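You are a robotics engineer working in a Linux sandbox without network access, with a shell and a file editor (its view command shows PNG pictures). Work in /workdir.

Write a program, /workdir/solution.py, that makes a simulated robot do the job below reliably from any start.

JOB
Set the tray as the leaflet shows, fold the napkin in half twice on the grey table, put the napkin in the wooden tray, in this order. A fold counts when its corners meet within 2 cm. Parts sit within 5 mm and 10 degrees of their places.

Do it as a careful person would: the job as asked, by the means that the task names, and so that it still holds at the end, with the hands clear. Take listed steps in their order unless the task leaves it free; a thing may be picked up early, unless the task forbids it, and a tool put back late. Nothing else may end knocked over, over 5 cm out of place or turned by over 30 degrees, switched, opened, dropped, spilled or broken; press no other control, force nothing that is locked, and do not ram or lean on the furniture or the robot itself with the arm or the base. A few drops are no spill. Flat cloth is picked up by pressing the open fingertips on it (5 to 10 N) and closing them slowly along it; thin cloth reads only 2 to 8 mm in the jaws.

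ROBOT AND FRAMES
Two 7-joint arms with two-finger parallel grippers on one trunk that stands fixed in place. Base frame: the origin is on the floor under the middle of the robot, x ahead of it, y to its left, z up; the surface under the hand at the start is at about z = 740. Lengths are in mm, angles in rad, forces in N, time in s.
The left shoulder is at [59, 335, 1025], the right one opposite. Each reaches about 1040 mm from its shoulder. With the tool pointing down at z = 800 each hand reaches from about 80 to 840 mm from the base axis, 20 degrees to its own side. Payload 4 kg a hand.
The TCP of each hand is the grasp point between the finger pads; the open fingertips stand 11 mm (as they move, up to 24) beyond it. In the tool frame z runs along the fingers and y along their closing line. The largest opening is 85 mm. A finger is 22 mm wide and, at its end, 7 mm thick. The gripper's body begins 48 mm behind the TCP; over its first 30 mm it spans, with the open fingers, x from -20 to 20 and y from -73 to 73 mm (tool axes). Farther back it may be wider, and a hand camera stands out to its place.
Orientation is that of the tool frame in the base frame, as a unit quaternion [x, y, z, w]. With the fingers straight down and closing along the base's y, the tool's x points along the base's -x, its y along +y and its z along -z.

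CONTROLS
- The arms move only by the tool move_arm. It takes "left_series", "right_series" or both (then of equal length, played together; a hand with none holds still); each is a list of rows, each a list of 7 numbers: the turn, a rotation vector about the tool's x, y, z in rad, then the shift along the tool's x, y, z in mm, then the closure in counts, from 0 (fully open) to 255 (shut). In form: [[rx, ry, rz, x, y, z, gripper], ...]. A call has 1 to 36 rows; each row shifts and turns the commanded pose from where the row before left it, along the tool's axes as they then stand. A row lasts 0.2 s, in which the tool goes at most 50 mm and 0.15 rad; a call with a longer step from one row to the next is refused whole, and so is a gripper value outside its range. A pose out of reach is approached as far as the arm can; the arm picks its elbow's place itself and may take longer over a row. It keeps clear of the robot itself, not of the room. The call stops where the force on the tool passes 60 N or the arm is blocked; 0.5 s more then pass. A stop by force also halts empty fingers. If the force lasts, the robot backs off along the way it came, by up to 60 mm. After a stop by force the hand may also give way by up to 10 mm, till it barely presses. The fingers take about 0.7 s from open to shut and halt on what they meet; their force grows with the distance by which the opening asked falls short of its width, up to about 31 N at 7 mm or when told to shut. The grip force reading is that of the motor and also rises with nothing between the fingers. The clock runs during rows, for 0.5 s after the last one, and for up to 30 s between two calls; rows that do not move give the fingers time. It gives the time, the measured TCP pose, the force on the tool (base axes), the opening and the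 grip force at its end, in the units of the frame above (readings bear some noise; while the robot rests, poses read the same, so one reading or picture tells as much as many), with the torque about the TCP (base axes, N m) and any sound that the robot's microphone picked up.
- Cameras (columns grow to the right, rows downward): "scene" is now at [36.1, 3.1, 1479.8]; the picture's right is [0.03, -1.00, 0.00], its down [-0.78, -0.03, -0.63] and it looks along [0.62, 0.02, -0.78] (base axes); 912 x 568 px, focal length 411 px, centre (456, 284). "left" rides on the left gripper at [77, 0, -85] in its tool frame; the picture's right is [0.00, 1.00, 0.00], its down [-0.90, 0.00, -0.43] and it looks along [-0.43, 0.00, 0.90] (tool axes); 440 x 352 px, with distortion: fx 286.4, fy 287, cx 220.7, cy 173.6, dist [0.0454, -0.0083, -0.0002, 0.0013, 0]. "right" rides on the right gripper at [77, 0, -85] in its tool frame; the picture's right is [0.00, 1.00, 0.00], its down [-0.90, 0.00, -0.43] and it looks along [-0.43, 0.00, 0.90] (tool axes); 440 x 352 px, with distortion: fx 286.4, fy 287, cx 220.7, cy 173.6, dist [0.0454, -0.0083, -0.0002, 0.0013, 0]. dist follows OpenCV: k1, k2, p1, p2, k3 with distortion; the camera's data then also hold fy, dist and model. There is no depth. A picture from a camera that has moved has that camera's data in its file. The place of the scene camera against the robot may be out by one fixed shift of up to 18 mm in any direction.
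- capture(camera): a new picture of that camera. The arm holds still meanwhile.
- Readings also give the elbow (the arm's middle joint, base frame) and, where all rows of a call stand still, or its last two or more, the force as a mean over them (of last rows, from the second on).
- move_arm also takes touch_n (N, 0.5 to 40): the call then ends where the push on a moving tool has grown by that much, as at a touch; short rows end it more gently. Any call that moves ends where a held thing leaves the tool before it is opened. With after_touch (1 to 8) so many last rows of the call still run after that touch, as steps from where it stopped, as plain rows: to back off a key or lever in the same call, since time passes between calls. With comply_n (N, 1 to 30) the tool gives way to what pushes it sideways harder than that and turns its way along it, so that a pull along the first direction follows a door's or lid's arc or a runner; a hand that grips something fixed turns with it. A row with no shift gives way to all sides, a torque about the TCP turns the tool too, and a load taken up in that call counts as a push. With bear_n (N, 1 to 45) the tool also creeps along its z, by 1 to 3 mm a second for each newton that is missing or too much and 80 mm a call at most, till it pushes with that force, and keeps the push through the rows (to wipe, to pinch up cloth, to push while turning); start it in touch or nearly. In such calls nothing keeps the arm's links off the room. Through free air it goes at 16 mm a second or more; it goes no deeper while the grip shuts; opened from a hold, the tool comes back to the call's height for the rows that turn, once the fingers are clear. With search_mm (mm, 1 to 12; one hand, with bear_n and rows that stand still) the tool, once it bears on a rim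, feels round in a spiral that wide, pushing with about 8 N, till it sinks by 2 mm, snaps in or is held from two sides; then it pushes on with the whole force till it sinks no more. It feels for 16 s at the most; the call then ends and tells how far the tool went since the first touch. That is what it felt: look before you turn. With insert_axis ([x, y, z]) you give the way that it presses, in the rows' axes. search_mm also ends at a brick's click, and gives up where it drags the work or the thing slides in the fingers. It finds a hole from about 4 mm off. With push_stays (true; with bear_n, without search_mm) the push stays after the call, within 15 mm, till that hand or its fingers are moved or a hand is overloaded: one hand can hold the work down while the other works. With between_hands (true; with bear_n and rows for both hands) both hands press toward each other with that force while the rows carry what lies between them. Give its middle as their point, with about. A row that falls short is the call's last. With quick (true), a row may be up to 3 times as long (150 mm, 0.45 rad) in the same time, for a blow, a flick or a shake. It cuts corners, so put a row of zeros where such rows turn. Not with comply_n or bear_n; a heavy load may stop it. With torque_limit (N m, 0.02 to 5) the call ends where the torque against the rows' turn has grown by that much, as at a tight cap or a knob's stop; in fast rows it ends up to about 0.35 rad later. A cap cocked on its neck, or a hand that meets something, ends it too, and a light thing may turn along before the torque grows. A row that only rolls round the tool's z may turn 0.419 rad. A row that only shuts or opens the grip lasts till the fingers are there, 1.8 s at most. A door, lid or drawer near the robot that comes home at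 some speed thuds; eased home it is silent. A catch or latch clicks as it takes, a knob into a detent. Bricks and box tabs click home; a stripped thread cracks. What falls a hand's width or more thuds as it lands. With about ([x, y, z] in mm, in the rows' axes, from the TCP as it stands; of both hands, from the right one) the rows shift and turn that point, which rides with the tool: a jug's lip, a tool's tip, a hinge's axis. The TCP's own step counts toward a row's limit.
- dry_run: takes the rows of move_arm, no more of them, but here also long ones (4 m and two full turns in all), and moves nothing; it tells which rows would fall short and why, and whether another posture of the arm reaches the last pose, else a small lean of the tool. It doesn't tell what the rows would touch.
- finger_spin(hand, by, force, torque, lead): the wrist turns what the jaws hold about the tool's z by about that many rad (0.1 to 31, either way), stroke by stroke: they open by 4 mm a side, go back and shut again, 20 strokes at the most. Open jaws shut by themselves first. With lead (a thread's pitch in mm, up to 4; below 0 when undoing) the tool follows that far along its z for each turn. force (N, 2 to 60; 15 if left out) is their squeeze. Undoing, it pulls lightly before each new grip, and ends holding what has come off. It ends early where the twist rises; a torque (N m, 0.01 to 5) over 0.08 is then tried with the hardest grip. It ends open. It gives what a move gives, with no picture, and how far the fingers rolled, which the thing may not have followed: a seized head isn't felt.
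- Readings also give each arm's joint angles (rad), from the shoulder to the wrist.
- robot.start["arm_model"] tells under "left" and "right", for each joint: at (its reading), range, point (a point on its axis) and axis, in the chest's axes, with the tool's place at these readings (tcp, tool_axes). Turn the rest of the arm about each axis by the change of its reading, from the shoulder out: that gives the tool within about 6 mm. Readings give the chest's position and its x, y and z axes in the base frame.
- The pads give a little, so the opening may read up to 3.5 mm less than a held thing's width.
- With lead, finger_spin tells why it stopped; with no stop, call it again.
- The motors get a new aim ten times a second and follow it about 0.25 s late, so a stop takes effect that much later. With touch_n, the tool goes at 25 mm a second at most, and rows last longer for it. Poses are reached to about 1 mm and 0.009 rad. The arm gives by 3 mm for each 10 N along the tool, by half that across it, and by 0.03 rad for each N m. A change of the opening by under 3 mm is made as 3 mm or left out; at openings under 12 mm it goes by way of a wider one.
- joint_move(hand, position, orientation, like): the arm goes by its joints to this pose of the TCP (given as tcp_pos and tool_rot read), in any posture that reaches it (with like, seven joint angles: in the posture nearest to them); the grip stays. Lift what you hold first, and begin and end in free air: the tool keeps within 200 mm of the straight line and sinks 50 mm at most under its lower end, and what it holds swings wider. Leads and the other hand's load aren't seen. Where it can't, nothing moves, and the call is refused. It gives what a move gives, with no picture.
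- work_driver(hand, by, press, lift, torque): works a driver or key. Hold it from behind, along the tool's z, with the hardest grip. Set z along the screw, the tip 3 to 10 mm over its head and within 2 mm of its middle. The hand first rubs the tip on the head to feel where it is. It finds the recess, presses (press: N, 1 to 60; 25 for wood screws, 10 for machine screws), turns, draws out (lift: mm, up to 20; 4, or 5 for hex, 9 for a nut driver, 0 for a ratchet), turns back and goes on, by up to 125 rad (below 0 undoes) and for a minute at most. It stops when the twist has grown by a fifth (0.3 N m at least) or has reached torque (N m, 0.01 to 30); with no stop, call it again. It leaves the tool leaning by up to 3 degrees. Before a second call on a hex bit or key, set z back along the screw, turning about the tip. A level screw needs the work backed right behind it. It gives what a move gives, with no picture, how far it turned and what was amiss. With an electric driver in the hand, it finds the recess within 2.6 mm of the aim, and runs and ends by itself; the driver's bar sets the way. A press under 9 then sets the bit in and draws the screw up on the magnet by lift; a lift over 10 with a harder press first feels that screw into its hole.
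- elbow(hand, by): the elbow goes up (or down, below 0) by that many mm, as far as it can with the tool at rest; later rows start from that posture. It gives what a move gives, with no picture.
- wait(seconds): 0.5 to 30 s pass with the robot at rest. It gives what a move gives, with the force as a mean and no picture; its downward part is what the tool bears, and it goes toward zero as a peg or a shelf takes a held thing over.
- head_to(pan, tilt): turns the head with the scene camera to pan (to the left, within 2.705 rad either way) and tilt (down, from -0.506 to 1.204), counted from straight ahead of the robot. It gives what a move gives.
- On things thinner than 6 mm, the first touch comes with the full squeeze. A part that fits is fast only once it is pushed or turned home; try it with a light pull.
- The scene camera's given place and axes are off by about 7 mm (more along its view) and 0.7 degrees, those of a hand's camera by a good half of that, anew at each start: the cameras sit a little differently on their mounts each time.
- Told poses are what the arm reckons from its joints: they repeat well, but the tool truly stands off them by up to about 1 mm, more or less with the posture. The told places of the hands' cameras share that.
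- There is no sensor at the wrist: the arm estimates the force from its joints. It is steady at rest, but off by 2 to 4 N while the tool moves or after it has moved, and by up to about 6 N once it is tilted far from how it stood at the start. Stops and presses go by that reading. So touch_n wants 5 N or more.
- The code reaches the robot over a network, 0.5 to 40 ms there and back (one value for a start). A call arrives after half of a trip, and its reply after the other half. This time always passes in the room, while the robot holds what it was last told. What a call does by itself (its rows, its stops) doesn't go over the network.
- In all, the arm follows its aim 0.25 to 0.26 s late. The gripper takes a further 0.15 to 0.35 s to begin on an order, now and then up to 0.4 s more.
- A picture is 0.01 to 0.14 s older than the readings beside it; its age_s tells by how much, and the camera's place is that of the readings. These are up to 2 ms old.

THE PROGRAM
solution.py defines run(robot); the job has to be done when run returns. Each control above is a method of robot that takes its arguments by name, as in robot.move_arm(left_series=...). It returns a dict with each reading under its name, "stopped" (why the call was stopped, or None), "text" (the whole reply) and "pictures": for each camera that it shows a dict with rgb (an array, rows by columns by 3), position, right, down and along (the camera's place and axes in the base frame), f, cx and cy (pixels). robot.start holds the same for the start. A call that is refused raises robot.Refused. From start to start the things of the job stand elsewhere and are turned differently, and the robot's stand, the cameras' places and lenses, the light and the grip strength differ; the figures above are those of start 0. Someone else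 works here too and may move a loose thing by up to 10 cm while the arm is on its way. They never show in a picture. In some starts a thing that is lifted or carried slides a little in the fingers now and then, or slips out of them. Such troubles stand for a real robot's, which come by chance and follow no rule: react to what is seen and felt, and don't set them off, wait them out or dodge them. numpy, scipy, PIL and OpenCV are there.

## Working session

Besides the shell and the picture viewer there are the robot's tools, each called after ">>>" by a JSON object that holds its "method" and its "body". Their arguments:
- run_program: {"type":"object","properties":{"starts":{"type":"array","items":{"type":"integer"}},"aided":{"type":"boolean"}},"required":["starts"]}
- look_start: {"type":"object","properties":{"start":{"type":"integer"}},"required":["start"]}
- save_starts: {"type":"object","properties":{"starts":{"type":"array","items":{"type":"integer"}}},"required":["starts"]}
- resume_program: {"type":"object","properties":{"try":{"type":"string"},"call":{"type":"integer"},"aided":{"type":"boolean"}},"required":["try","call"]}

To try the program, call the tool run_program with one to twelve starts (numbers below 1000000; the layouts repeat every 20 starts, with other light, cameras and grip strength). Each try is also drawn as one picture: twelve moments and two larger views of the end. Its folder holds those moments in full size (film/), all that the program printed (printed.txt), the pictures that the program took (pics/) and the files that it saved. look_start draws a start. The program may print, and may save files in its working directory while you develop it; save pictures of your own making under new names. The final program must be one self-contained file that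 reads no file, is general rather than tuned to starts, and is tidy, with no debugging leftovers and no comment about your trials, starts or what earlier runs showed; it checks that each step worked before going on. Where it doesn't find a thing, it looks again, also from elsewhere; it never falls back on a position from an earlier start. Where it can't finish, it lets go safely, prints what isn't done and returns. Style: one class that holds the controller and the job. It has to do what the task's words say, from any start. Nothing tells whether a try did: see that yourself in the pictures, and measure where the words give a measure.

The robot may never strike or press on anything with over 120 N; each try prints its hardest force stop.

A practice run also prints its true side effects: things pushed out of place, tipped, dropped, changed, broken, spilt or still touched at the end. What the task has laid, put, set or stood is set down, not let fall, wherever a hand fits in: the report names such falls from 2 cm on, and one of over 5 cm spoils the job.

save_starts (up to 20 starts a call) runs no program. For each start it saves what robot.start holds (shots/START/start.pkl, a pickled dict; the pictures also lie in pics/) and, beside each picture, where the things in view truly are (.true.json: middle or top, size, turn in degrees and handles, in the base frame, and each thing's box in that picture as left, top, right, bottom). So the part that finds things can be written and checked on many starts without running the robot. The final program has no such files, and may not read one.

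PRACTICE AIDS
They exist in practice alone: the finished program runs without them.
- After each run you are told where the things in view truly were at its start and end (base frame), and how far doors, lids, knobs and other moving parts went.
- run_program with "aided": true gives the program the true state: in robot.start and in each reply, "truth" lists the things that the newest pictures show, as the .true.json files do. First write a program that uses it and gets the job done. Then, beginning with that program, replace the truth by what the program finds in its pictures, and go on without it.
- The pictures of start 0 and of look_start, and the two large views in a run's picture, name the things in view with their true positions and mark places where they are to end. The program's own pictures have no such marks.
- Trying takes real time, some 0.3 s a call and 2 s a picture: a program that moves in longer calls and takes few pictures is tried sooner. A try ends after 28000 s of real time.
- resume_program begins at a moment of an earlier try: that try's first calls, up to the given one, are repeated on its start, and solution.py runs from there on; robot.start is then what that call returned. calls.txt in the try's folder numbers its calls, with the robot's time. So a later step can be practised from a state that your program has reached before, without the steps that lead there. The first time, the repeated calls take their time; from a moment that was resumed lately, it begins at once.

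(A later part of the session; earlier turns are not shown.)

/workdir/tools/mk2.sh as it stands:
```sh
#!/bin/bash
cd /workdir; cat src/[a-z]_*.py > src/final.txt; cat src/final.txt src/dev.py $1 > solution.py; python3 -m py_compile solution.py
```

```bash
cd /workdir && cat src/a_head.py src/b_motion.py dev.py
```

```text
"""Set the breakfast tray, fold the napkin in half twice and lay it in the tray.

Lengths are in mm, angles in rad, forces in N; places are in the robot's base frame.
"""
from types import SimpleNamespace as Record

import cv2
import numpy as np
from scipy.ndimage import map_coordinates
from scipy.optimize import least_squares
from scipy.spatial.transform import Rotation

X, Y, Z = np.eye(3)
TABLE = 740.0

# The robot.
HANDS = ("left", "right")
SHOULDER = {"left": np.array([59, 335, 1025.0]), "right": np.array([59, -335, 1025.0])}
UPPER_ARM, FOREARM, HAND = 420.8, 314.3, 309.0
NEAREST, FARTHEST = 265.0, 712.0  # usable distances from shoulder to wrist
CAMERA_AT, CAMERA_AXIS = np.array([77, 0, -85.0]), np.array([-0.43, 0, 0.903])
OPEN = 85.0


def unit(v):
    return np.asarray(v, float) / np.linalg.norm(v)


def flat(v):
    return np.array([v[0], v[1], 0.0])


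def left_of(v):
    return np.array([-v[1], v[0], 0.0])


def heading(v):
    return np.arctan2(v[1], v[0])


def toward(angle):
    return np.array([np.cos(angle), np.sin(angle), 0.0])


def wrap(angle):
    return (angle + np.pi) % (2 * np.pi) - np.pi


def apart(a, b):
    """Level distance between points."""
    return np.linalg.norm(np.asarray(a)[..., :2] - np.asarray(b)[..., :2], axis=-1)


def grid(*axes):
    return np.stack(np.meshgrid(*axes, indexing="ij"), -1).reshape(-1, len(axes)).astype(float)


def tool(yaw, lean=0.0, side=0.0):
    """Tool axes: fingers down, camera toward yaw, leaning away from the camera and sideways."""
    c, s = np.cos(yaw), np.sin(yaw)
    return np.array([[c, s, 0], [s, -c, 0], [0, 0, -1]]) @ Rotation.from_rotvec([side, lean, 0]).as_matrix()


def tool_angles(axes):
    """Yaw, lean and side of these tool axes."""
    up = axes.T @ -Z
    axis = np.cross(up, Z)
    tilt = axis * np.arctan2(np.linalg.norm(axis), up[2]) / max(np.linalg.norm(axis), 1e-9)
    upright = axes @ Rotation.from_rotvec(-tilt).as_matrix()
    return np.array([heading(upright[:, 0]), tilt[1], tilt[0]])


def tilted(axes, lean):
    """The axes with the wrist leant along a level vector, by its length."""
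    return Rotation.from_rotvec(np.cross(Z, flat(lean))).as_matrix() @ axes


def fingertip(opening):
    """How far the fingertips stand beyond the TCP."""
    return np.sqrt(56.8 ** 2 - (37 - (OPEN - opening) / 2) ** 2) - 32


def ring(x, y, rx, ry, height, count=20):
    """Points of an ellipse, each as x, y, height and the angle of its outward normal."""
    a = np.arange(count) * 2 * np.pi / count
    normal = np.arctan2(rx * np.sin(a), ry * np.cos(a))
    return np.c_[x + rx * np.cos(a), y + ry * np.sin(a), np.full(count, height), normal]


def circles(*sizes):
    return np.vstack([np.zeros((0, 4))] + [ring(0, 0, r, r, height) for r, height in sizes])


def box(x, y, length, width, height, step=7, corner=3):
    """Points of a rectangle without its rounded corners, in the form that ring gives."""
    def spread(size):
        return np.linspace(corner - size / 2, size / 2 - corner, max(2, round(size / step)))
    points = []
    for s in (-1, 1):
        points += [(x + t, y + s * width / 2, height, s * np.pi / 2) for t in spread(length)]
        points += [(x + s * length / 2, y + t, height, (1 - s) * np.pi / 2) for t in spread(width)]
    return np.array(points)


# The tray, in its own frame: x toward the insert, y toward the row of pots.
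POT_PLACES = {"mustard pot": (150, 78.5), "pepper pot": (100, 78.5), "salt pot": (50, 78.5)}
CUP_PLACES = ((62, 2.3), (62, -71.8))
SPOON_PLACES = ((118, -32.8), (158, -32.8))
COMPARTMENT = (-80, 0)
TRAY_FLOOR, RECESS_FLOOR, INSERT_TOP, TRAY_RIM = 8.0, 12.0, 16.0, 22.0
LID_SEAT, EGG_SEAT, HOLDER_SEAT = 27.0, 16.0, 4.0  # heights above the foot of what bears them
RECESSES = np.vstack([ring(*at, 18, 18, INSERT_TOP, 24) for at in POT_PLACES.values()]
                     + [ring(*at, 24.5, 24.5, INSERT_TOP, 24) for at in CUP_PLACES]
                     + [box(*at, 27, 114, INSERT_TOP, corner=9) for at in SPOON_PLACES])

# How things look: rims are edges, body is the profile (radius, height) of a round thing, and
# the spots have the hue. Discs (x, radius) up to height stand for a thing as an obstacle.
# It is gripped offset along its x, where it is width wide, with the fingertips at tips.
SHAPES = {
    "cup": Record(rims=circles((20.4, 35.5), (11, 15)), body=[(23, 35.5), (21, 0)], hue="blue",
                  spots=circles((18, 36)), discs=[(0, 24)], height=36, width=48, tips=20),
    "mustard": Record(rims=circles((17.4, 33.5), (14.1, 33.5)), body=[(17.4, 33.5), (15, 0)], hue="red",
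                      spots=circles((12, 34)), discs=[(0, 17.5)], height=34, width=35, tips=17),
    "lid": Record(rims=np.vstack([ring(0, 0, 17.3, 17.3, 8, 32), ring(0, 0, 7, 7, 21, 8)]), hue="red",
                  spots=circles((12, 10)), discs=[(0, 17.5)], height=28, width=14, tips=13),
    "spoon": Record(rims=np.vstack([ring(37, 0, 15.5, 11, 6), box(-20.5, 0, 64, 12, 14)]), hue="yellow",
                    spots=box(-20.5, 0, 54, 4, 16), discs=[(-45, 8), (-30, 8), (-15, 8), (3, 8), (37, 14)],
                    height=16, width=12, tips=5, offset=-8),
    "egg": Record(rims=circles(), hue="grey", spots=circles((12, 40)),
                  body=[(7, 54.5), (12.5, 50), (17, 44), (20, 36), (21.5, 26), (20.3, 17), (17, 10), (12, 4)],
                  discs=[(0, 21.5)], height=56, width=43, tips=19.5),
    "shaker": Record(rims=circles((11.1, 56)), body=[(11.1, 56), (15.5, 50), (15.7, 44), (14.5, 0)],
                     hue="grey", spots=circles((7, 57)), discs=[(0, 15)], height=57, width=30, tips=28),
    "holder": Record(rims=box(0, 0, 132, 60, 18, corner=10), hue="grey", spots=box(0, 0, 120, 50, 18, 30),
                     discs=[(x, 33) for x in (-42, -14, 14, 42)], height=18),
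    "tray": Record(rims=np.vstack([RECESSES[::3], box(0, 0, 380, 230, TRAY_RIM - 3, 20, 20)]), hue="wood",
                   spots=box(0, 0, 320, 170, INSERT_TOP, 60, 20), height=TRAY_RIM,
                   discs=[]),
}
PART_COUNTS = {"cup": 2, "mustard": 1, "lid": 1, "spoon": 2, "egg": 2, "shaker": 2}
GOOD_MATCH = {"cup": 0.3, "mustard": 0.4, "lid": 0.42, "spoon": 0.4, "egg": 0.35, "shaker": 0.3}


class BreakfastJob:
    """The controller and the job. A step that cannot be finished raises RuntimeError."""

    def __init__(self, robot):
        self.robot = robot
        self.now = robot.start
        self.asked = dict.fromkeys(HANDS, OPEN)  # the opening last asked of each gripper
        self.mount = {camera: np.zeros(6) for camera in HANDS + ("scene",)}  # camera corrections
        self.grey = {}  # the table's colour in each camera
        self.front = None  # x of the table's front edge
        self.tray = None
        self.holder = None
        self.parts = []
        self.held = None

    # ------------------------------------------------------------------ motion

    def pose(self, hand):
        return (np.array(self.now[hand + "_tcp_pos"], float),
                Rotation.from_quat(self.now[hand + "_tool_rot"]).as_matrix())

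    def opening(self, hand):
        return self.now[hand + "_gripper_width"]

    def waypoints(self, hand, way):
        """States (position, tool angles, opening) from the present one along the way.

        A waypoint is (position, axes, opening, least number of rows); what is None or left
        out stays. The yaw keeps within half a turn of the arm's direction, as the wrist does.
        """
        last = [*self.pose(hand), self.asked[hand]]
        states = []
        for point in [()] + list(way):
            for i, value in enumerate(point[:3]):
                if value is not None:
                    last[i] = value
            angles, arm = tool_angles(last[1]), heading(last[0] - SHOULDER[hand])
            angles[0] = arm + wrap(angles[0] - arm)
            states.append(np.r_[last[0], angles, last[2]])
        return states

    def move(self, ways, step=25.0, turn=0.12, **options):
        """Moves each hand along its way, in step with the other. Tells why it stopped, if so."""
        states = {hand: self.waypoints(hand, way) for hand, way in ways.items()}
        rows = {hand: [] for hand in ways}
        for i, points in enumerate(zip(*ways.values())):
            changes = np.array([path[i + 1] - path[i] for path in states.values()])
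            count = int(np.ceil(max(np.linalg.norm(changes[:, :3], axis=1).max() / step,
                                    np.linalg.norm(changes[:, 3:6], axis=1).max() / turn,
                                    *[point[3] if len(point) > 3 else 1 for point in points])))
            for hand, path in states.items():
                between = np.linspace(path[i], path[i + 1], count + 1)
                for a, b in zip(between, between[1:]):
                    axes = tool(*a[3:6])
                    spin = Rotation.from_matrix(axes.T @ tool(*b[3:6])).as_rotvec()
                    closure = np.clip(3 * (OPEN - b[6]), 0, 255)
                    rows[hand].append(np.r_[spin, axes.T @ (b[:3] - a[:3]), closure].tolist())
        for hand, path in states.items():
            self.asked[hand] = path[-1][6]
        for i in range(0, len(next(iter(rows.values()))), 36):
            series = {hand + "_series": its[i:i + 36] for hand, its in rows.items()}
            self.now = self.robot.move_arm(**series, **options)
            if self.now["stopped"]:
                return self.now["stopped"]
        return None

    def go(self, hand, *way, **options):
        return self.move({hand: way}, **options)

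    def grip(self, hand, opening):
        self.go(hand, (None, None, opening))

    @staticmethod
    def stretch(hand, position, axes):
        return np.linalg.norm(position - HAND * axes[:, 2] - SHOULDER[hand])

    @staticmethod
    def posture(hand, position, axes):
        """Joint angles near this pose with the elbow straight above the arm's line."""
        wrist = position - HAND * axes[:, 2] - SHOULDER[hand]
        span = np.clip(np.linalg.norm(wrist), NEAREST - 20, UPPER_ARM + FOREARM - 2)
        arm, mirror = heading(wrist), 1 if hand == "right" else -1
        lift = (np.arctan2(np.hypot(*wrist[:2]), wrist[2])
                - np.arccos((UPPER_ARM ** 2 + span ** 2 - FOREARM ** 2) / (2 * UPPER_ARM * span)))
        bend = np.arccos((span ** 2 - UPPER_ARM ** 2 - FOREARM ** 2) / (2 * UPPER_ARM * FOREARM))
        rest = Rotation.from_euler("ZY", [arm, lift + bend]).inv() * Rotation.from_matrix(axes)
        twist, pitch, roll = rest.as_euler("ZYZ")
        if abs(twist) > 2.2:
            twist, pitch, roll = wrap(twist + np.pi), -pitch, roll + np.pi
        return np.array([mirror * arm, lift, 0, bend, -mirror * twist, pitch, mirror * wrap(np.pi - roll)])

    def travel(self, hand, position, axes):
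        """Takes an empty hand to a pose through the free air above everything on the table."""
        safe = TABLE + 155
        here = self.pose(hand)[0]
        if here[2] < safe - 5:
            self.go(hand, (flat(here) + safe * Z,), step=35)
        above = flat(position) + max(position[2], safe) * Z
        try:
            self.now = self.robot.joint_move(hand=hand, position=above.tolist(),
                                             orientation=Rotation.from_matrix(axes).as_quat().tolist(),
                                             like=self.posture(hand, above, axes).tolist())
            stopped = self.now["stopped"]
        except self.robot.Refused:
            stopped = self.go(hand, (above, axes), step=40)
        if not stopped and position[2] < safe:
            stopped = self.go(hand, (position, axes), step=35)
        if stopped:
            raise RuntimeError(f"the {hand} arm was stopped on its way: {stopped}")

    def park(self, hand):
        """Stretches the arm out high at its own side, clear of the other and of the head's view."""
        self.travel(hand, np.array([740, SHOULDER[hand][1], 1140]), tool(0, 0.95))

    def viewpoint(self, hand, target, distance, yaw=0.0, lean=0.3):
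        """A pose in reach with the camera aimed at the target; yaw counts from the arm's direction."""
        outward = unit(flat(target - SHOULDER[hand]))
        for extra in sorted(np.arange(-0.8, 0.9, 0.04), key=abs):
            axes = tilted(tool(heading(outward) + yaw, lean), -extra * outward)
            position = target - axes @ (CAMERA_AXIS * distance + CAMERA_AT)
            if NEAREST + 35 < self.stretch(hand, position, axes) < FARTHEST - 10:
                break
        return position, axes
cat: dev.py: No such file or directory
```

```bash
cd /workdir && cat exp/nb.py exp/n1.py tools/rn.sh tools/mk3.sh src/dev.py
```

```text
SIDE=303.0
def aim(s,hand,point,axes,opening=0.0,sway=None):
    sway=unit(flat(SHOULDER[hand]-point) if sway is None else flat(sway))
    for extra in sorted(np.arange(-1.2,1.2,0.02),key=abs):
        R=tilted(axes,extra*sway); p=point-fingertip(opening)*R[:,2]
        if NEAREST<s.stretch(hand,p,R)<FARTHEST: return p,R
    log('  no reach',hand,point.round()); return point-fingertip(opening)*axes[:,2],axes
def follow(s,ways,**kw):
    for pts in zip(*ways.values()):
        for _ in range(4):
            st=s.move({h:[p] for h,p in zip(ways,pts)},**kw)
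            if not st or 'left the tool' not in st: break
        if st or 'out of reach' in s.now['text']: raise RuntimeError(str(st)[:60])
def gather(s,hands,w,f):
    s.move({h:[(None,None,None,5)] for h in hands},bear_n=f)
    steps=[(None,None,x) for x in np.linspace(w,13,int((w-13)//4)+1)[1:]]+[(None,None,0),(None,None,None,2)]
    s.move({h:steps for h in hands},bear_n=f)
def snap(s,cam,tag):
    pic=s.picture(cam); cv2.imwrite(tag+'.png',pic.rgb[:,:,::-1]); return pic
def nap(s):
    for i in range(2):
        n=[t for t in s.robot.truth if t['name']=='napkin']
        if n: return np.array(n[0]['own_corners'],float)[[1,2,3,0]][getattr(s,'order',[0,1,2,3])]
        s.picture('scene')
def rel(C): return ' '.join('%d,%d'%tuple(x[:2]) for x in (C-C[0])[1:])+' M%d'%max(np.linalg.norm(a-c) for a in C for c in C)
def setup(s,clear=True):
    T=lambda n:[t for t in s.robot.start['truth'] if t['name']==n]
    s.front=T('grey table')[0]['top'][0]-345; t=T('breakfast tray')[0]; h=T('pulp holder')[0]
    s.tray=Record(at=np.r_[t['centre'][:2],TABLE],yaw=np.radians(t['yaw'])); s.holder=Record(kind='holder',at=np.r_[h['centre'][:2],TABLE],yaw=np.radians(h['yaw']))
    s.lane=max(h['centre'][1]+70,s.on_tray(np.array([-190,-190,190,190]),np.array([-115,115,-115,115]))[:,1].max()-10)+30
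    if not clear: return
    s.park('left'); jobs=[(np.array(T('mustard lid')[0]['centre']),752,s.on_tray(135,0,33),12)]
    jobs+=[(np.array(e['centre']),e['centre'][2]-10,s.on_tray(62,2-74*i,29),43) for i,e in enumerate(T('boiled egg')) if e['centre'][1]>s.lane-90]
    for c,z,q,w in jobs:
        if c[1]<s.lane-90: continue
        R=tool(heading(c-SHOULDER['right']),0.3); p=np.r_[c[:2],z]-fingertip(w)*R[:,2]
        s.travel('right',p+Z*150,R); s.go('right',(p+Z*60,R,w+25),(p,),(None,None,w-8,4),(p+Z*100,),step=35)
        R=tool(0,0.3); p=q-fingertip(w)*R[:,2]; s.go('right',(p+Z*80,R),(p,),(None,None,w+25,4),(p+Z*100,),step=35)
    s.travel('right',np.array([450,-250,950.]),tool(0,0.2)); s.picture('scene')
def slide(s,P,d,w=50,spin=0.0,yaw=0.0):
    """hands press at P[h] and move by d"""
    R0={h:tool(yaw) for h in P}; G={h:aim(s,h,P[h]+Z*9,R0[h],w,toward(yaw)) for h in P}; E={h:aim(s,h,P[h]+d+Z*9,tool(yaw+spin),w,toward(yaw+spin)) for h in P}
    for h in P: s.travel(h,G[h][0]+Z*150,G[h][1])
    s.move({h:[(G[h][0]+Z*40,None,w),(G[h][0],),(None,None,None,1)] for h in P},step=35); s.move({h:[(None,None,None,5)] for h in P},bear_n=6)
    s.move({h:[(s.pose(h)[0]+E[h][0]-G[h][0],E[h][1])] for h in P},step=9,turn=0.03,bear_n=6); s.move({h:[(s.pose(h)[0]+Z*100,)] for h in P})
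def predrag(s):
    K=nap(s); near=flat(K[0]+K[3])/2; yaw=0.1; y=min(near[1],s.lane+140); x=max(s.front+20,min(near[0],44+np.sqrt(695**2-(y+335)**2))); goal=np.array([x,y,0])+toward(yaw)*152
    c=flat(K.mean(0)); a0=heading(K[1]+K[2]-K[0]-K[3]); best=None
    for r in [(-125,y) for y in range(-110,70,10)]+[(x,-125) for x in range(-110,30,10)]:
        at=lambda c,a:c+r[0]*toward(a)+r[1]*left_of(toward(a)); d=at(goal,yaw)-at(c,a0); a=a0
        for i in range(10): a+=np.cross(at(0,a),d/10)[2]/(116**2+r[0]**2+r[1]**2)
        cost=abs(a-yaw)-0.1*unit(at(0,a0))@unit(d)
        if best is None or cost<best[0]: best=cost,at(c,a0),d,a
    _,m,d,a=best; slide(s,{'left':m+TABLE*Z},d,spin=a-a0,yaw=a0)
def fold1(s,w=45,f=8,bias=0,ins=15):
    K=nap(s); r=flat(K[0]+K[3])/2+TABLE*Z; l=flat(K[1]+K[2])/2+TABLE*Z; u=unit(l-r); v=-left_of(u); a0=heading(u)
    P={'right':r+u*ins+v*bias,'left':l-u*ins+v*bias}; span=apart(*P.values())+4
    axes=lambda u,a=0,k=0:{'right':tilted(tool(heading(u)),-u*0.25*k-left_of(u)*a),'left':tilted(tool(heading(-u)),-u*0.1*k-left_of(u)*a)}
    G={h:aim(s,h,P[h]+Z*10,axes(u)[h],w,u) for h in HANDS}
    s.travel('left',G['left'][0]+Z*150,G['left'][1]); s.travel('right',G['right'][0]+Z*150-Y*60,G['right'][1])
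    s.move({h:[(G[h][0]+Z*40,None,w),(G[h][0],),(None,None,None,1)] for h in HANDS},step=35); gather(s,HANDS,w,f)
    ws='yaw%.2f w%.0f/%.0f'%(a0,s.opening('left'),s.opening('right')); H=152-w/2
    def way(m,ang,z,l=0,k=1):
        u=toward(ang); return {h:aim(s,h,m+u*span/2*(1 if h=='left' else -1)+Z*z,axes(u,l,k)[h],0,None if h=='right' else X) for h in HANDS}
    def path(W,**kw): follow(s,{h:[x[h] for x in W] for h in HANDS},**kw)
    m=(P['left']+P['right'])/2; n=np.array([s.front,s.lane+152,TABLE]); path([way(m,a0,30,0,0),way(m,a0,H+30)],step=15)
    path([way(m+(n+X*40-m)*t,a0+(np.pi/2-a0)*t,H+30,0.15*t) for t in (0.25,0.5,0.75,1)],step=20,turn=0.1)
    end=H+22; path([way(n+X*x,np.pi/2,z,l) for x,z,l in ((-5,H+25,0.15),(10,H,0.15),(60,H-35,0.15),(end-20,22,0.25),(end,8,0.25))],step=13)
    s.move({h:[(None,None,30)] for h in HANDS}); path([way(n+X*x,np.pi/2,z,l) for x,z,l in ((end+20,50,0.25),(end+20,90,0.1))],step=20)
    s.order=[3,0,1,2]; K=nap(s)
    log('RES f1',ws,'A',(K[1]-K[0]).astype(int),'B',(K[2]-K[3]).astype(int),'x',(K[:,0]-s.front).astype(int),'y',round(K[0,1]-s.lane))
def to_edge(s,want=26):
    K=nap(s); A=flat(K[0]+K[1])/2; B=flat(K[2]+K[3])/2; u=unit(B-A); v=-left_of(u); d=X*(s.front-want-A[0])
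    slide(s,{'right':A+u*60+v*70+TABLE*Z,'left':B-u*60+v*70+TABLE*Z},d); s.travel('right',np.array([s.front,-150,950.]),tool(np.pi/2+0.5,0,0.3))
    K=nap(s); log('RES edge',[round(overhang(k,s.front)) for k in K],'dy',(K[:,1]-np.r_[A[1],A[1],B[1],B[1]]).astype(int)); return A+d,B+d
def overhang(c,front):
    x=front-c[0]; z=max(TABLE+1-c[2],0); return x if x<0 else np.hypot(x,z)*(1+0.08*min(z/30,1))
def edge_pose(E,R,w):
    y=R[:,1]*np.sign(-R[2,1]); return E-fingertip(w)*R[:,2]-y*w/2,R
def clamp(s,y,tag,th=0.9,yaw=0.2,w=64,depth=28,out=16):
    h='right'; d=toward(np.pi/2-yaw); R=tilted(tool(heading(left_of(d))),-d*th)
    E=np.array([s.front-out,y+depth,TABLE]); at=lambda x,z,w1=w:edge_pose(E+d*x+Z*z,R,w1)
    s.travel(h,at(-50,140)[0],R); s.go(h,(*at(-55,-5),w),at(-55,-38),step=25); s.go(h,at(-6,-38),at(0,-2),step=12)
    s.go(h,*[x for w1 in (48,32,16) for x in (at(0,-2,w1),(None,None,w1))],(None,None,0)); snap(s,h,tag); s.picture('scene')
    p,R=s.pose(h); return p+fingertip(0)*R[:,2],R
def fold2(s,w=44,lean=0.9,mode='drop',turn=175,depth=28):
    A,B=to_edge(s)
    u=unit(B-A); v=-left_of(u); h='left'; Pl=A+u*(w/2-2)+v*(152-17)+TABLE*Z; Rl=tilted(tool(heading(v)),v*0.15); p,R=aim(s,h,Pl+Z*9,Rl,w,v); s.travel(h,p+Z*150+v*30,R)
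    Pr,Rr=clamp(s,A[1],'k',depth=depth); K=nap(s); inh=((K[:2]-Pr)@Rr); ws='in %s'%inh.round().astype(int).tolist()
    s.go(h,(p+Z*30,None,w),(p,),(None,None,None,1),step=30); gather(s,[h],w,8); snap(s,h,'l'); s.picture('scene'); ws+=' w%.0f/%.0f'%(s.opening('left'),s.opening('right'))
    lam=-inh[:,2].mean(); offx=inh[:,0].mean(); A=flat(Pr)-Y*lam-X*offx+TABLE*Z; span=(Pl-Pr)@v+3; more=w-2-lam; d=toward(np.pi/2-0.2); H=SIDE-lam
    def way(pts,o,**kw):
        follow(s,{'right':[aim(s,'right',o+X*offx+Y*y+Z*z,tilted(tool(heading(left_of(d))),-d*(a[0] if a else 0.9))) for y,z,k,*a in pts],
                  'left':[aim(s,'left',o+X*(offx+span)+Y*(y+more*np.cos(k))+Z*(z-more*np.sin(k)),tilted(tool(0),X*0.15),0,X) for y,z,k,*a in pts]},**kw)
    way([(lam+10,35,0.3)],A,step=12); o=np.array([s.front+40,s.lane+45,TABLE])
    way([(50,110,1.2),(50,200,1.2),(-30,H+22,1.57)],o,step=20); snap(s,'scene','s0'); K=nap(s); ws+=' hang %s'%(K[2:]-o).astype(int).tolist()
    way([(-25,H,1.57),(20,H-35,1.57),(105,H-105,1.7),(turn,H-turn+12,1.7),(turn-50,H-turn+2,1.3)],o,step=15); snap(s,'scene','s1'); 
    K=nap(s); t=flat(K[2]+K[3])/2+TABLE*Z; ws+=' B %s %s'%((t-o)[:2].astype(int),(K[2]-K[3]).astype(int))
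    way([(lam+35,70,0.7,0.3)],t,step=12); snap(s,'right','s2'); s.picture('scene'); K=nap(s); ws+=' B+%s'%(flat(K[2]+K[3])/2-t)[:2].astype(int); t=flat(K[2]+K[3])/2+TABLE*Z
    way([(lam+6,32,0.3,lean),(lam,15,0.2,lean)],t,step=12)
    p,R=s.pose('right'); E=p+fingertip(0)*R[:,2]
    s.go('right',edge_pose(E,R,14),(None,None,14)); s.go('right',edge_pose(E-Y*(lam+10)+Z*4,R,14),edge_pose(E-Y*55+Z*70,R,14),step=9)
    s.travel('right',np.array([450,-200,950.]),tool(0,0.2)); p,R=s.pose('left')
    if mode=='drop': s.go('left',(p+Z*6,),(None,None,50))
    elif mode=='press':
        s.go('left',(None,None,None,4),bear_n=3); p=s.pose('left')[0]; s.go('left',*[(p-Y*x/2,None,x,2) for x in np.linspace(8,w,5)],bear_n=3)
    s.go('left',(s.pose('left')[0]+Z*70,)); s.look('left',t+[70,70,0],300,lean=0.44); snap(s,'left','f2'); K=nap(s); log('RES f2',ws,'->',rel(K),'z',(K[:,2]-TABLE).astype(int))
def carry(s,lean=0.5,spin=0.0,want=26,extra=12):
    K=nap(s); P=flat(K.mean(0)); slide(s,{'left':P+X*68+Y*55+TABLE*Z},X*(s.front-want-P[0]),w=60); s.park('left'); K=nap(s); ws='ov %s'%[round(overhang(k,s.front)) for k in K]
    Pr,Rr=clamp(s,P[1],'c0'); K=nap(s); ws+=' in '+rel((K-Pr)@Rr[:,[0,2,1]])+' w%.0f'%s.opening('right'); Pr=flat(Pr)+TABLE*Z
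    def pose(P,ang,lean):
        d=toward(ang); return aim(s,'right',P,tilted(tool(heading(left_of(d))),-d*lean))
    a=np.pi/2-0.2; D=unit(X+Y); H=185
    follow(s,{'right':[pose(Pr+D*15+Z*35,a,0.9),pose(Pr+D*70+Z*130,a,0.6),pose(Pr+D*90+Z*(H+110),a,0.4)]},step=18); snap(s,'scene','c1')
    c=s.on_tray(-80,0,TRAY_FLOOR); a1=wrap(2*(s.tray.yaw+np.pi/2))/2; u=toward(a1); v=-left_of(u); D=unit(u+v); end=c-u*(76-28)-v*(76-10); a1-=0.2
    follow(s,{'right':[pose(end+D*(H+extra)+Z*(H+100),a1,0.3),pose(end+D*(H+extra)+Z*(H+10),a1,0.3)]},step=22); snap(s,'scene','c2')
    follow(s,{'right':[pose(end+D*x+Z*z,a1,l) for x,z,l in ((H,H,0.3),(H-45,H-35,0.3),(20,32,lean),(0,12,lean))]},step=13); snap(s,'scene','c3')
    p,R=s.pose('right'); E=p+fingertip(0)*R[:,2]; d=toward(a1)
    s.go('right',edge_pose(E,R,14),(None,None,14)); s.go('right',edge_pose(E-d*25+Z*6,R,14),edge_pose(E-d*50+Z*35,R,14),edge_pose(E-d*50+Z*90,R,14),step=9)
    s.look('right',c,300,lean=0.44); snap(s,'right','c4'); K=nap(s); log('RES c',ws,'->',rel(K),'z',(K[:,2]-TABLE-8).astype(int),'at',((K.mean(0)-c)@np.c_[u,v]).astype(int))
S=[0,1,3,4,7,8,11,12,13,14,17,19]
def main(s):
    k=S.index(START%20); W=dict(lean=(0.9,0.55)[k%2],turn=175); log('PAR',*W.values())
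    setup(s); predrag(s); fold1(s); fold2(s,**W); carry(s)
#!/bin/bash
for d in /workdir/runs/$1_*; do echo "s${d##*start} $(grep -hE "${2:-PAR|RES|stopped|Error|SHORT|no reach}" $d/log.txt | sed 's/RES/|/;s/PAR//' | cut -c1-${3:-220} | tr -s ' ' | tr "\n" " ")" | cut -c1-620; done
#!/bin/bash
cd /workdir; tools/mk2.sh "exp/nb.py $1"


# ======== dev harness ========
import os, time, pickle, traceback
START=int(os.getcwd().split('start')[-1].split('_')[0]) if 'start' in os.getcwd() else 0
def log(*a):
    with open('log.txt','a') as f: print(*a,file=f)
KN={'egg cup':'cup','boiled egg':'egg','egg spoon':'spoon','salt pot':'shaker','pepper pot':'shaker','mustard pot':'mustard','mustard lid':'lid','breakfast tray':'tray','pulp holder':'holder'}
class Spy:
    def __init__(s,r): s.r=r; s.start=r.start; s.Refused=r.Refused; s.n=0; s.k=0; s.truth=r.start.get('truth') or []; s.job=None; s.inhand=None; s.known={}; s.ey=0; s.ns=0
    def things(s,kind): return [t for t in s.truth if KN.get(t['name'])==kind]
    def near(s,kind,at):
        T=s.things(kind); return min(T,key=lambda t:apart(t['centre'],at)) if T else None
    def __getattr__(s,name):
        def f(**kw):
            try: r=getattr(s.r,name)(**kw)
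            except s.r.Refused as e: log('  refused',name,str(e)[:100]); raise
            s.n+=1; s.truth=r.get('truth') or s.truth
            if 'left_elbow' in r: s.ey=max(s.ey,r['left_elbow'][1])
            if name=='capture':
                c=kw['camera']; tag='p%03d'%s.k; s.k+=1; pic=r['pictures'][c]
                pickle.dump(dict(pic=pic,camera=c,truth=r.get('truth'),mount=s.job.mount[c].copy(),grey=s.job.grey.get(c),gap=s.job.asked.get(c),call=s.n),open(tag+'.pkl','wb')); cv2.imwrite(tag+'.png',pic['rgb'][:,:,::-1])
            if r.get('stopped'): log('  [%d] stopped:'%s.n,r['stopped'][11:70],np.round(r['right_tcp_pos']),'w',r['right_gripper_width'],'F',r['right_force'])
            if name=='move_arm' and 'out of reach' in r['text']: s.short(r)
            if 'right_tcp_pos' in r and s.truth: s.watch(r)
            return r
        return f
    def short(s,r):
        s.ns+=1
        if s.ns<4: log('  [%d] SHORT'%s.n,[l[:5]+l[l.rfind('(row'):][:75] for l in r['text'].split('\n') if 'reach' in l])
    def watch(s,r):
        h=s.job.held; p=np.array(r['right_tcp_pos']); R=Rotation.from_quat(r['right_tool_rot']).as_matrix()
        if h is None: s.inhand=None
        else:
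            t=s.near(h.kind,p)
            if t:
                v=np.r_[(np.array(t['centre'])-p)@R,t['tilt']]
                if s.inhand is not None and abs(v-s.inhand).max()>2.5: log('  [%d] SLIDE'%s.n,h.kind,s.inhand.round(),'->',v.round(),'at',t['centre'],'w',r['right_gripper_width'])
                s.inhand=v
        for name in KN:
            T=[np.array(t['centre']) for t in s.truth if t['name']==name]; old=s.known.get(name,[])
            if len(T)<len(old): continue
            for c in T:
                if len(T)==len(old) and min(np.linalg.norm(c-o) for o in old)>2.5 and not (h is not None and KN[name]==h.kind): log('  [%d] MOVED'%s.n,name,[o.tolist() for o in old],'->',c,'tcp',p.round())
            s.known[name]=T
class Dev(BreakfastJob):
    def err(s,f):
        if not hasattr(f,'at'): return 'none'
        t=s.robot.near(f.kind,f.at)
        if t is None: return '%s s%.2f'%(f.kind,f.score)
        e=f.at[:2]-t['centre'][:2]; o='%s s%.2f e(%.1f,%.1f)'%(t['name'].replace('egg ','').replace(' pot',''),f.score,*e)
        if f.kind in('spoon','tray'): o+=' %.1fd'%np.degrees(wrap(f.yaw-np.radians(t['yaw']+90*(f.kind=='spoon'))))
        return o
    def spot_tray(s): super().spot_tray(); log('spot',s.err(s.tray),'front',s.front)
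    def close_in_on_tray(s,*a): super().close_in_on_tray(*a); log('close',s.err(s.tray))
    def fit_tray(s,*a,**k):
        n=super().fit_tray(*a,**k); log('  fit n',n,s.err(s.tray),*([s.mount['right'][:3].round(1),np.degrees(s.mount['right'][3:]).round(2)] if k else [])); return n
    def body_light(s,v,p):
        x=super().body_light(v,p); log('light',s.err(p),round(x,2)); return x
    def find_parts(s):
        try: super().find_parts()
        finally: log('parts',*[s.err(p)+';' for p in s.parts+[s.holder] if p],'front',s.front)
    def sight(s,*a):
        f=super().sight(*a); log('  sight p%d'%(s.robot.k-1),s.err(f)); return f
    def seek(s,p): log('  SEEK',p.kind); super().seek(p); log('  found',s.err(p))
    def plan_grasp(s,*a):
        r=super().plan_grasp(*a); log('  plan',*([tool_angles(r[0])[:2].round(2),tool_angles(r[1])[0].round(2)] if r else ['NONE'])); return r
    def release(s):
        t=s.robot.near(s.held.kind,s.pose('right')[0]); log('  release',t and (t['foot_top_z'],t['tilt']),'w',s.opening('right'),'Fz',s.now['right_force'][2]); super().release()
    def set_part(s,part,name,place):
        log('[%d]'%s.robot.n,name); super().set_part(part,name,place); t=s.robot.near(part.kind,part.at); T=s.robot.things('tray')
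        if t: log('SET',name,'off',(np.array(t['centre'][:2])-place()[0][:2]).round(1),'z',t['foot_top_z'],'tilt',t['tilt'])
def run(robot):
    t=time.time(); spy=Spy(robot); job=spy.job=Dev(spy)
    try: (globals().get('main') or Dev.run)(job)
    except Exception: log('CRASH',traceback.format_exc())
    spy.watch=lambda r:0; log('real',round(time.time()-t),'clock',job.now['clock'],'calls',spy.n)
    if globals().get('AWAY',True):
        try:
            robot.head_to(pan=-2.5,tilt=-0.3)
            for h in HANDS: job.park(h); job.go(h,(np.array([640,SHOULDER[h][1],1400]),tool(0,2.5)),step=45,turn=0.14)
        except Exception: pass
```

```bash
cd /workdir && ls -t exp | head -40 | tr '\n' ' '; echo; tools/rn.sh 038; tools/rn.sh 037; ls runs/038_start3 | tr '\n' ' '; cat tools/mo.py
```

```text
n1.py nb.py n2.py d1.py e15.py j.py e14.py e13.py e12.py e9.py e11.py e10.py e8.py e7.py e6.py e5.py e4.py e3.py e2.py e1.py 
s0  0.9 175 | f1 yaw0.10 w2/2 A [9 9 0] B [9 9 0] x [16 25 26 17] y -10 | edge [22, 13, 20, 29] dy [-6 3 3 -5] | f2 in [[-3, 1, -36], [-9, 0, -24]] w5/2 hang [[-23, -47, 20], [-30, -26, 36]] B [-27 -16] [ 13 -22 0] B+[ 1 -4] -> -7,4 -9,-7 -24,15 M28 z [3 2 1 1]  [100] SHORT ['right(row 1: joint 7 at its end (1 is at the shoulder); short by 3.0 mm and 0.0 ']  if st or 'out of reach' in s.now['text']: raise RuntimeError(str(st)[:60]) RuntimeError: None  [103] SHORT ['right(row 1: joint 7 at its end (1 is at the shoulder); short by 22.0 mm and 0.1']  [104] SHORT ['right(row 1: joint 7 at its end (1 is at the shoulde
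s1  0.55 175 | f1 yaw0.10 w2/2 A [10 11 0] B [4 6 0] x [17 27 25 21] y -6 | edge [33, 22, -3, 4] dy [-1 8 9 0]  [53] SHORT ['right(row 2: joint 4, 7 at its end (1 is at the shoulder); short by 13.0 mm and ']  [63] stopped: row 6 (left hand): the held thing left the tool; the comman [285. 99. 787.] w 2.4 F [2.8, -0.3, 3.3] | f2 in [[-13, -3, -2], [-23, 0, 9]] w1/2 hang [[-79, -23, 67], [-88, -12, 88]] B [-54 70] [-17 -88 -11] B+[-1 -3] -> 11,19 6,-15 11,70 M85 z [-29 4 -16 -6] | c ov [80, 31, 35, 18] in 9,-12 -10,-52 26,6 M74 w5 -> -16,22 -59,12 19,32 M82 z [ 1 3 1 19] at [-51 -42] 
s3  0.9 175 | f1 yaw0.10 w2/2 A [11 10 0] B [3 3 0] x [15 26 21 18] y -2 | edge [34, 22, 1, 7] dy [0 9 7 1] | f2 in [[12, 0, -34], [3, 0, -20]] w2/2 hang [[-10, -46, 23], [-22, -36, 36]] B [-12 -5] [ 17 -24 -1] B+[ 0 -2] -> 12,7 -1,-4 -22,20 M36 z [2 2 1 2] | c ov [22, 11, 24, 44] in -11,9 -2,0 24,26 M39 w3 -> 1,-12 -12,2 12,19 M32 z [2 2 1 3] at [-77 -80] 
s4  0.55 175 | f1 yaw0.06 w2/4 A [7 9 0] B [3 7 0] x [17 24 21 18] y -5 | edge [27, 21, 26, 29] dy [-4 4 2 -3]  [51] SHORT ['right(row 1: joint 4 at its end (1 is at the shoulder); short by 21.0 mm and 0.0']  [61] stopped: row 6 (left hand): the held thing left the tool; the comman [234. 132. 789.] w 3.2 F [1.6, -0.3, -1.8] | f2 in [[-17, -1, -10], [-16, 0, -7]] w7/3 hang [[-77, -65, 55], [-79, -58, 67]] B [-70 32] [ 2 -18 11] B+[ 8 -14] -> -18,13 -38,-183 -46,-51 M197 z [-737 -739 -739 -708] TypeError: unsupported operand type(s) for -: 'NoneType' and 'float' 
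s0  45 15 0.9 drop 175 | f1 w2/4 A [11 -8 0] B [ 4 -5 0] ov [21, 10, -1, 3] y 3 | f2 in [[-3, 0, -28], [-16, 0, -31]] w3/2 hang [[-15, -52, 27], [-24, -47, 27]] B [-17 -26] [15 -5 0] down 13,-5 19,-13 4,-9 M39 rel 12,-1 8,-2 -7,2 M19 -> 11,-5 18,-2 2,2 M18 z [3 3 2 1] 
s1  60 22 0.55 drop 175 | f1 w3/2 A [ 30 -16 4] B [ 5 -17 0] ov [23, -8, -7, -2] y 9  [33] SHORT ['right(row 2: joint 4 at its end (1 is at the shoulder); short by 23.0 mm and 0.0'] | f2 in [[0, 0, -24], [-31, -25, -25]] w0/2 hang [[-28, 101, 2], [-14, -101, 36]] B [-23 35] [ 4 143 -1] down -2,-43 19,61 15,-83 M144 rel 26,-135 43,-17 42,-163 M217 -> 27,-134 44,-16 43,-162 M217 z [-137 -15 1  
s3  45 25 0.9 press 175  [17] stopped: row 5 (right hand): the held thing left the tool; the comma [612. 140. 845.] w 0.0 F [0.6, -0.3, 0.1] | f1 w4/0 A [ 91 212 0] B [ -7 -83 1] ov [-78, -169, 23, 16] y 118  [39] stopped: row 3 (left hand): the force on the tool passed its limit a [282. 322. 759.] w 0.0 F [1.8, -2.1, 0.7]  [57] SHORT ["right(row 12: the arm would meet the robot's body; short by 9.0 mm and 0.0 rad)"]  if st or 'out of reach' in s.now['text']: raise RuntimeError(str(st)[:60]) RuntimeError: None  [61] SHORT ['right(row 1: the arm would meet the other arm; short by 13.0 mm and 0.0 rad)'] 
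s4  45 15 0.55 press 175 | f1 w2/5 A [ 2 2 -1] B [9 2 4] ov [10, 8, 20, 31] y -8  [29] SHORT ['right(row 1: joint 4 at its end (1 is at the shoulder); short by 19.0 mm and 0.0']  [39] stopped: row 3 (left hand): the held thing left the tool; the comman [233. 122. 777.] w 2.2 F [2.1, -0.1, -2.3] | f2 in [[0, 0, -31], [-2, -1, -26]] w0/2 hang [[-30, -103, 36], [-29, -95, 46]] B [-48 -11] [ 18 -28 40] down 2,2 17,-42 11,-24 M91 rel 0,4 10,-22 4,-3 M49 -> 0,4 10,-22 4,-3 M49 z [ -2 -4 -1 -46] 
c0.png c1.png c2.png c3.png c4.png calls.txt f2.png film film.png k.png l.png log.txt p000.pkl p000.png p001.pkl p001.png p002.pkl p002.png p003.pkl p003.png p004.pkl p004.png p005.pkl p005.png p006.pkl p006.png p007.pkl p007.png p008.pkl p008.png p009.pkl p009.png p010.pkl p010.png p011.pkl p011.png p012.pkl p012.png p013.pkl p013.png p014.pkl p014.png p015.pkl p015.png p016.pkl p016.png p017.pkl p017.png pics printed.txt s0.png s1.png s2.png solution.py import sys,cv2,numpy as np,glob
# mo.py cols 'run_start/name[:x0,y0,x1,y1]'...
cols=int(sys.argv[1]); ims=[]; W,H=(440,352) if cols<5 else (330,264)
for g in sys.argv[2:]:
    g,*c=g.split(':')
    for f in sorted(glob.glob('/workdir/runs/'+g+'.png')):
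        i=cv2.imread(f)
        if c: x0,y0,x1,y1=map(int,c[0].split(',')); i=i[y0:y1,x0:x1]
        elif i.shape[1]>500: i=i[100:460,180:630]
        i=cv2.resize(i,(W,H),interpolation=cv2.INTER_AREA); cv2.putText(i,f.split('start')[-1][:-4],(3,14),0,0.45,(0,255,255),1); ims.append(i)
while len(ims)%cols: ims.append(np.zeros((H,W,3),np.uint8))
cv2.imwrite('/workdir/view/a.png',np.vstack([np.hstack(ims[i:i+cols]) for i in range(0,len(ims),cols)]))
```

```bash
cd /workdir && python3 tools/mo.py 5 038_start3/k 038_start3/l 038_start3/s0 038_start3/s1 038_start3/s2 038_start3/f2 038_start3/c0 038_start3/c1 038_start3/c3 038_start3/c4; for f in exp/e1[2-5].py exp/n2.py; do echo "== $f"; head -c 500 $f; done
```

```text
== exp/e12.py
S=[0,1,3,4,6,7,8,11,12,13,14,17]
def main(b):
    k=S.index(START%20); ins=[50,75,100][k%3]; w=[45,55][k//3%2]; log('PAR',ins,w)
    C,o=begin(b)
    C=fold1(b,C,o); log('RES f1',rel(C,o))
    K=C[o]; near=(K[0]+K[3])/2; far=(K[1]+K[2])/2; u=unit(flat(near-far)); v=-perp(u); m=flat(near+far)/2+TZ*Z-v*ins
    C=hang1(b,'f2',o,m,u,152-w/2,95,92,w=w,f=9)
    for t in 'ab':
        if np.ptp(C,axis=0).max()>70: break
        m=flat(C.mean(0))+TZ*Z+u*(148+6-22.5)-v*74
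        C=hang1(b,t,o,m,u,123,17== exp/e13.py
S=[0,1,3,4,6,7,8,11,12,13,14,17]
def main(b):
    k=S.index(START%20); w=[55,70,85][k%3]; bias=[0,8][k//3%2]; ins,tw=[(18,0),(40,0),(18,0.25),(40,0.2)][k//3]; log('PAR',w,bias,ins,tw)
    C,o=begin(b)
    C=fold1r(b,C,o); K=C[o]; log('RES f1 %d,%d %d,%d'%(*(K[3]-K[0])[:2],*(K[2]-K[1])[:2]))
    C,u,v=fold2r(b,C,o,w=w,bias=bias)
    if np.ptp(C,axis=0).max()<70: two_stage(b,C,o,u,v,ins,tw)
== exp/e14.py
S=[0,1,3,4,6,7,8,11,12,13,14,17]
def classic(b,C,o,w,a,rl,drop):
    K=C[o]; near=(K[0]+K[3])/2; far=(K[1]+K[2])/2; u=unit(flat(far-near)); v=perp(u); m=flat(near)+TZ*Z+u*a; Ln=np.linalg.norm(far-near)
    P={'left':m-v*16,'right':m-v*(149-20)+u*6}
    R0={'left':tool(head(v)),'right':tool(head(-v))}; L={'left':v*0.2,'right':-v*0.2}; D={'left':v,'right':-v}
    take(b,'f2',P,R0,L,w,9,D=D); ws='w%.0f/%.0f'%tuple(b.last[h+'_gripper_width'] for h in HS); b.snap('left','g0')
    lam=a+w/2; e=Ln-a-la== exp/e15.py
S=[0,1,3,4,7,8,11,12,13,14,17,19]
def slay(b,C,o,w,a,mode,hz):
    K=C[o]; near=(K[0]+K[3])/2; far=(K[1]+K[2])/2; u=unit(flat(far-near)); v=perp(u); c=flat(near)+TZ*Z; m=c+u*a
    P={'left':m-v*15,'right':m-v*(149-22)+u*3}
    R0={'left':tool(head(v)),'right':tool(head(-v))}; L={'left':v*0.2,'right':-v*0.2}; D={'left':v,'right':-v}
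    take(b,'f2',P,R0,L,w,9,D=D); ws='w%.0f/%.0f'%tuple(b.last[h+'_gripper_width'] for h in HS); b.snap('left','g0')
    lam=a+w/2; H=303-lam; P={'left':P['left']-u*a+== exp/n2.py
def main(s):
    setup(s); k=START//20; w=(45,60,36)[k%3]; ins=15; h='left'; s.travel('right',np.array([450,-350,1000.]),tool(0,0.2))
    for name,i,j in ((('R',0,1),('N',0,3)),(('L',3,2),('F',1,2)))[k//3]:
        out=[]
        for a in (0,3,-3,6,-6,9,-9,12,-12):
            K=nap(s); e=unit(flat(K[j]-K[i])); m=flat(K[i]+K[j])/2; n=left_of(e)*np.sign(left_of(e)@(K.mean(0)-m)); P=m+n*ins+e*a+TABLE*Z
            R=tool(heading(n if name!='F' else -n)); R=tilted(R,n*0.2) if name=='L' else R
     
```

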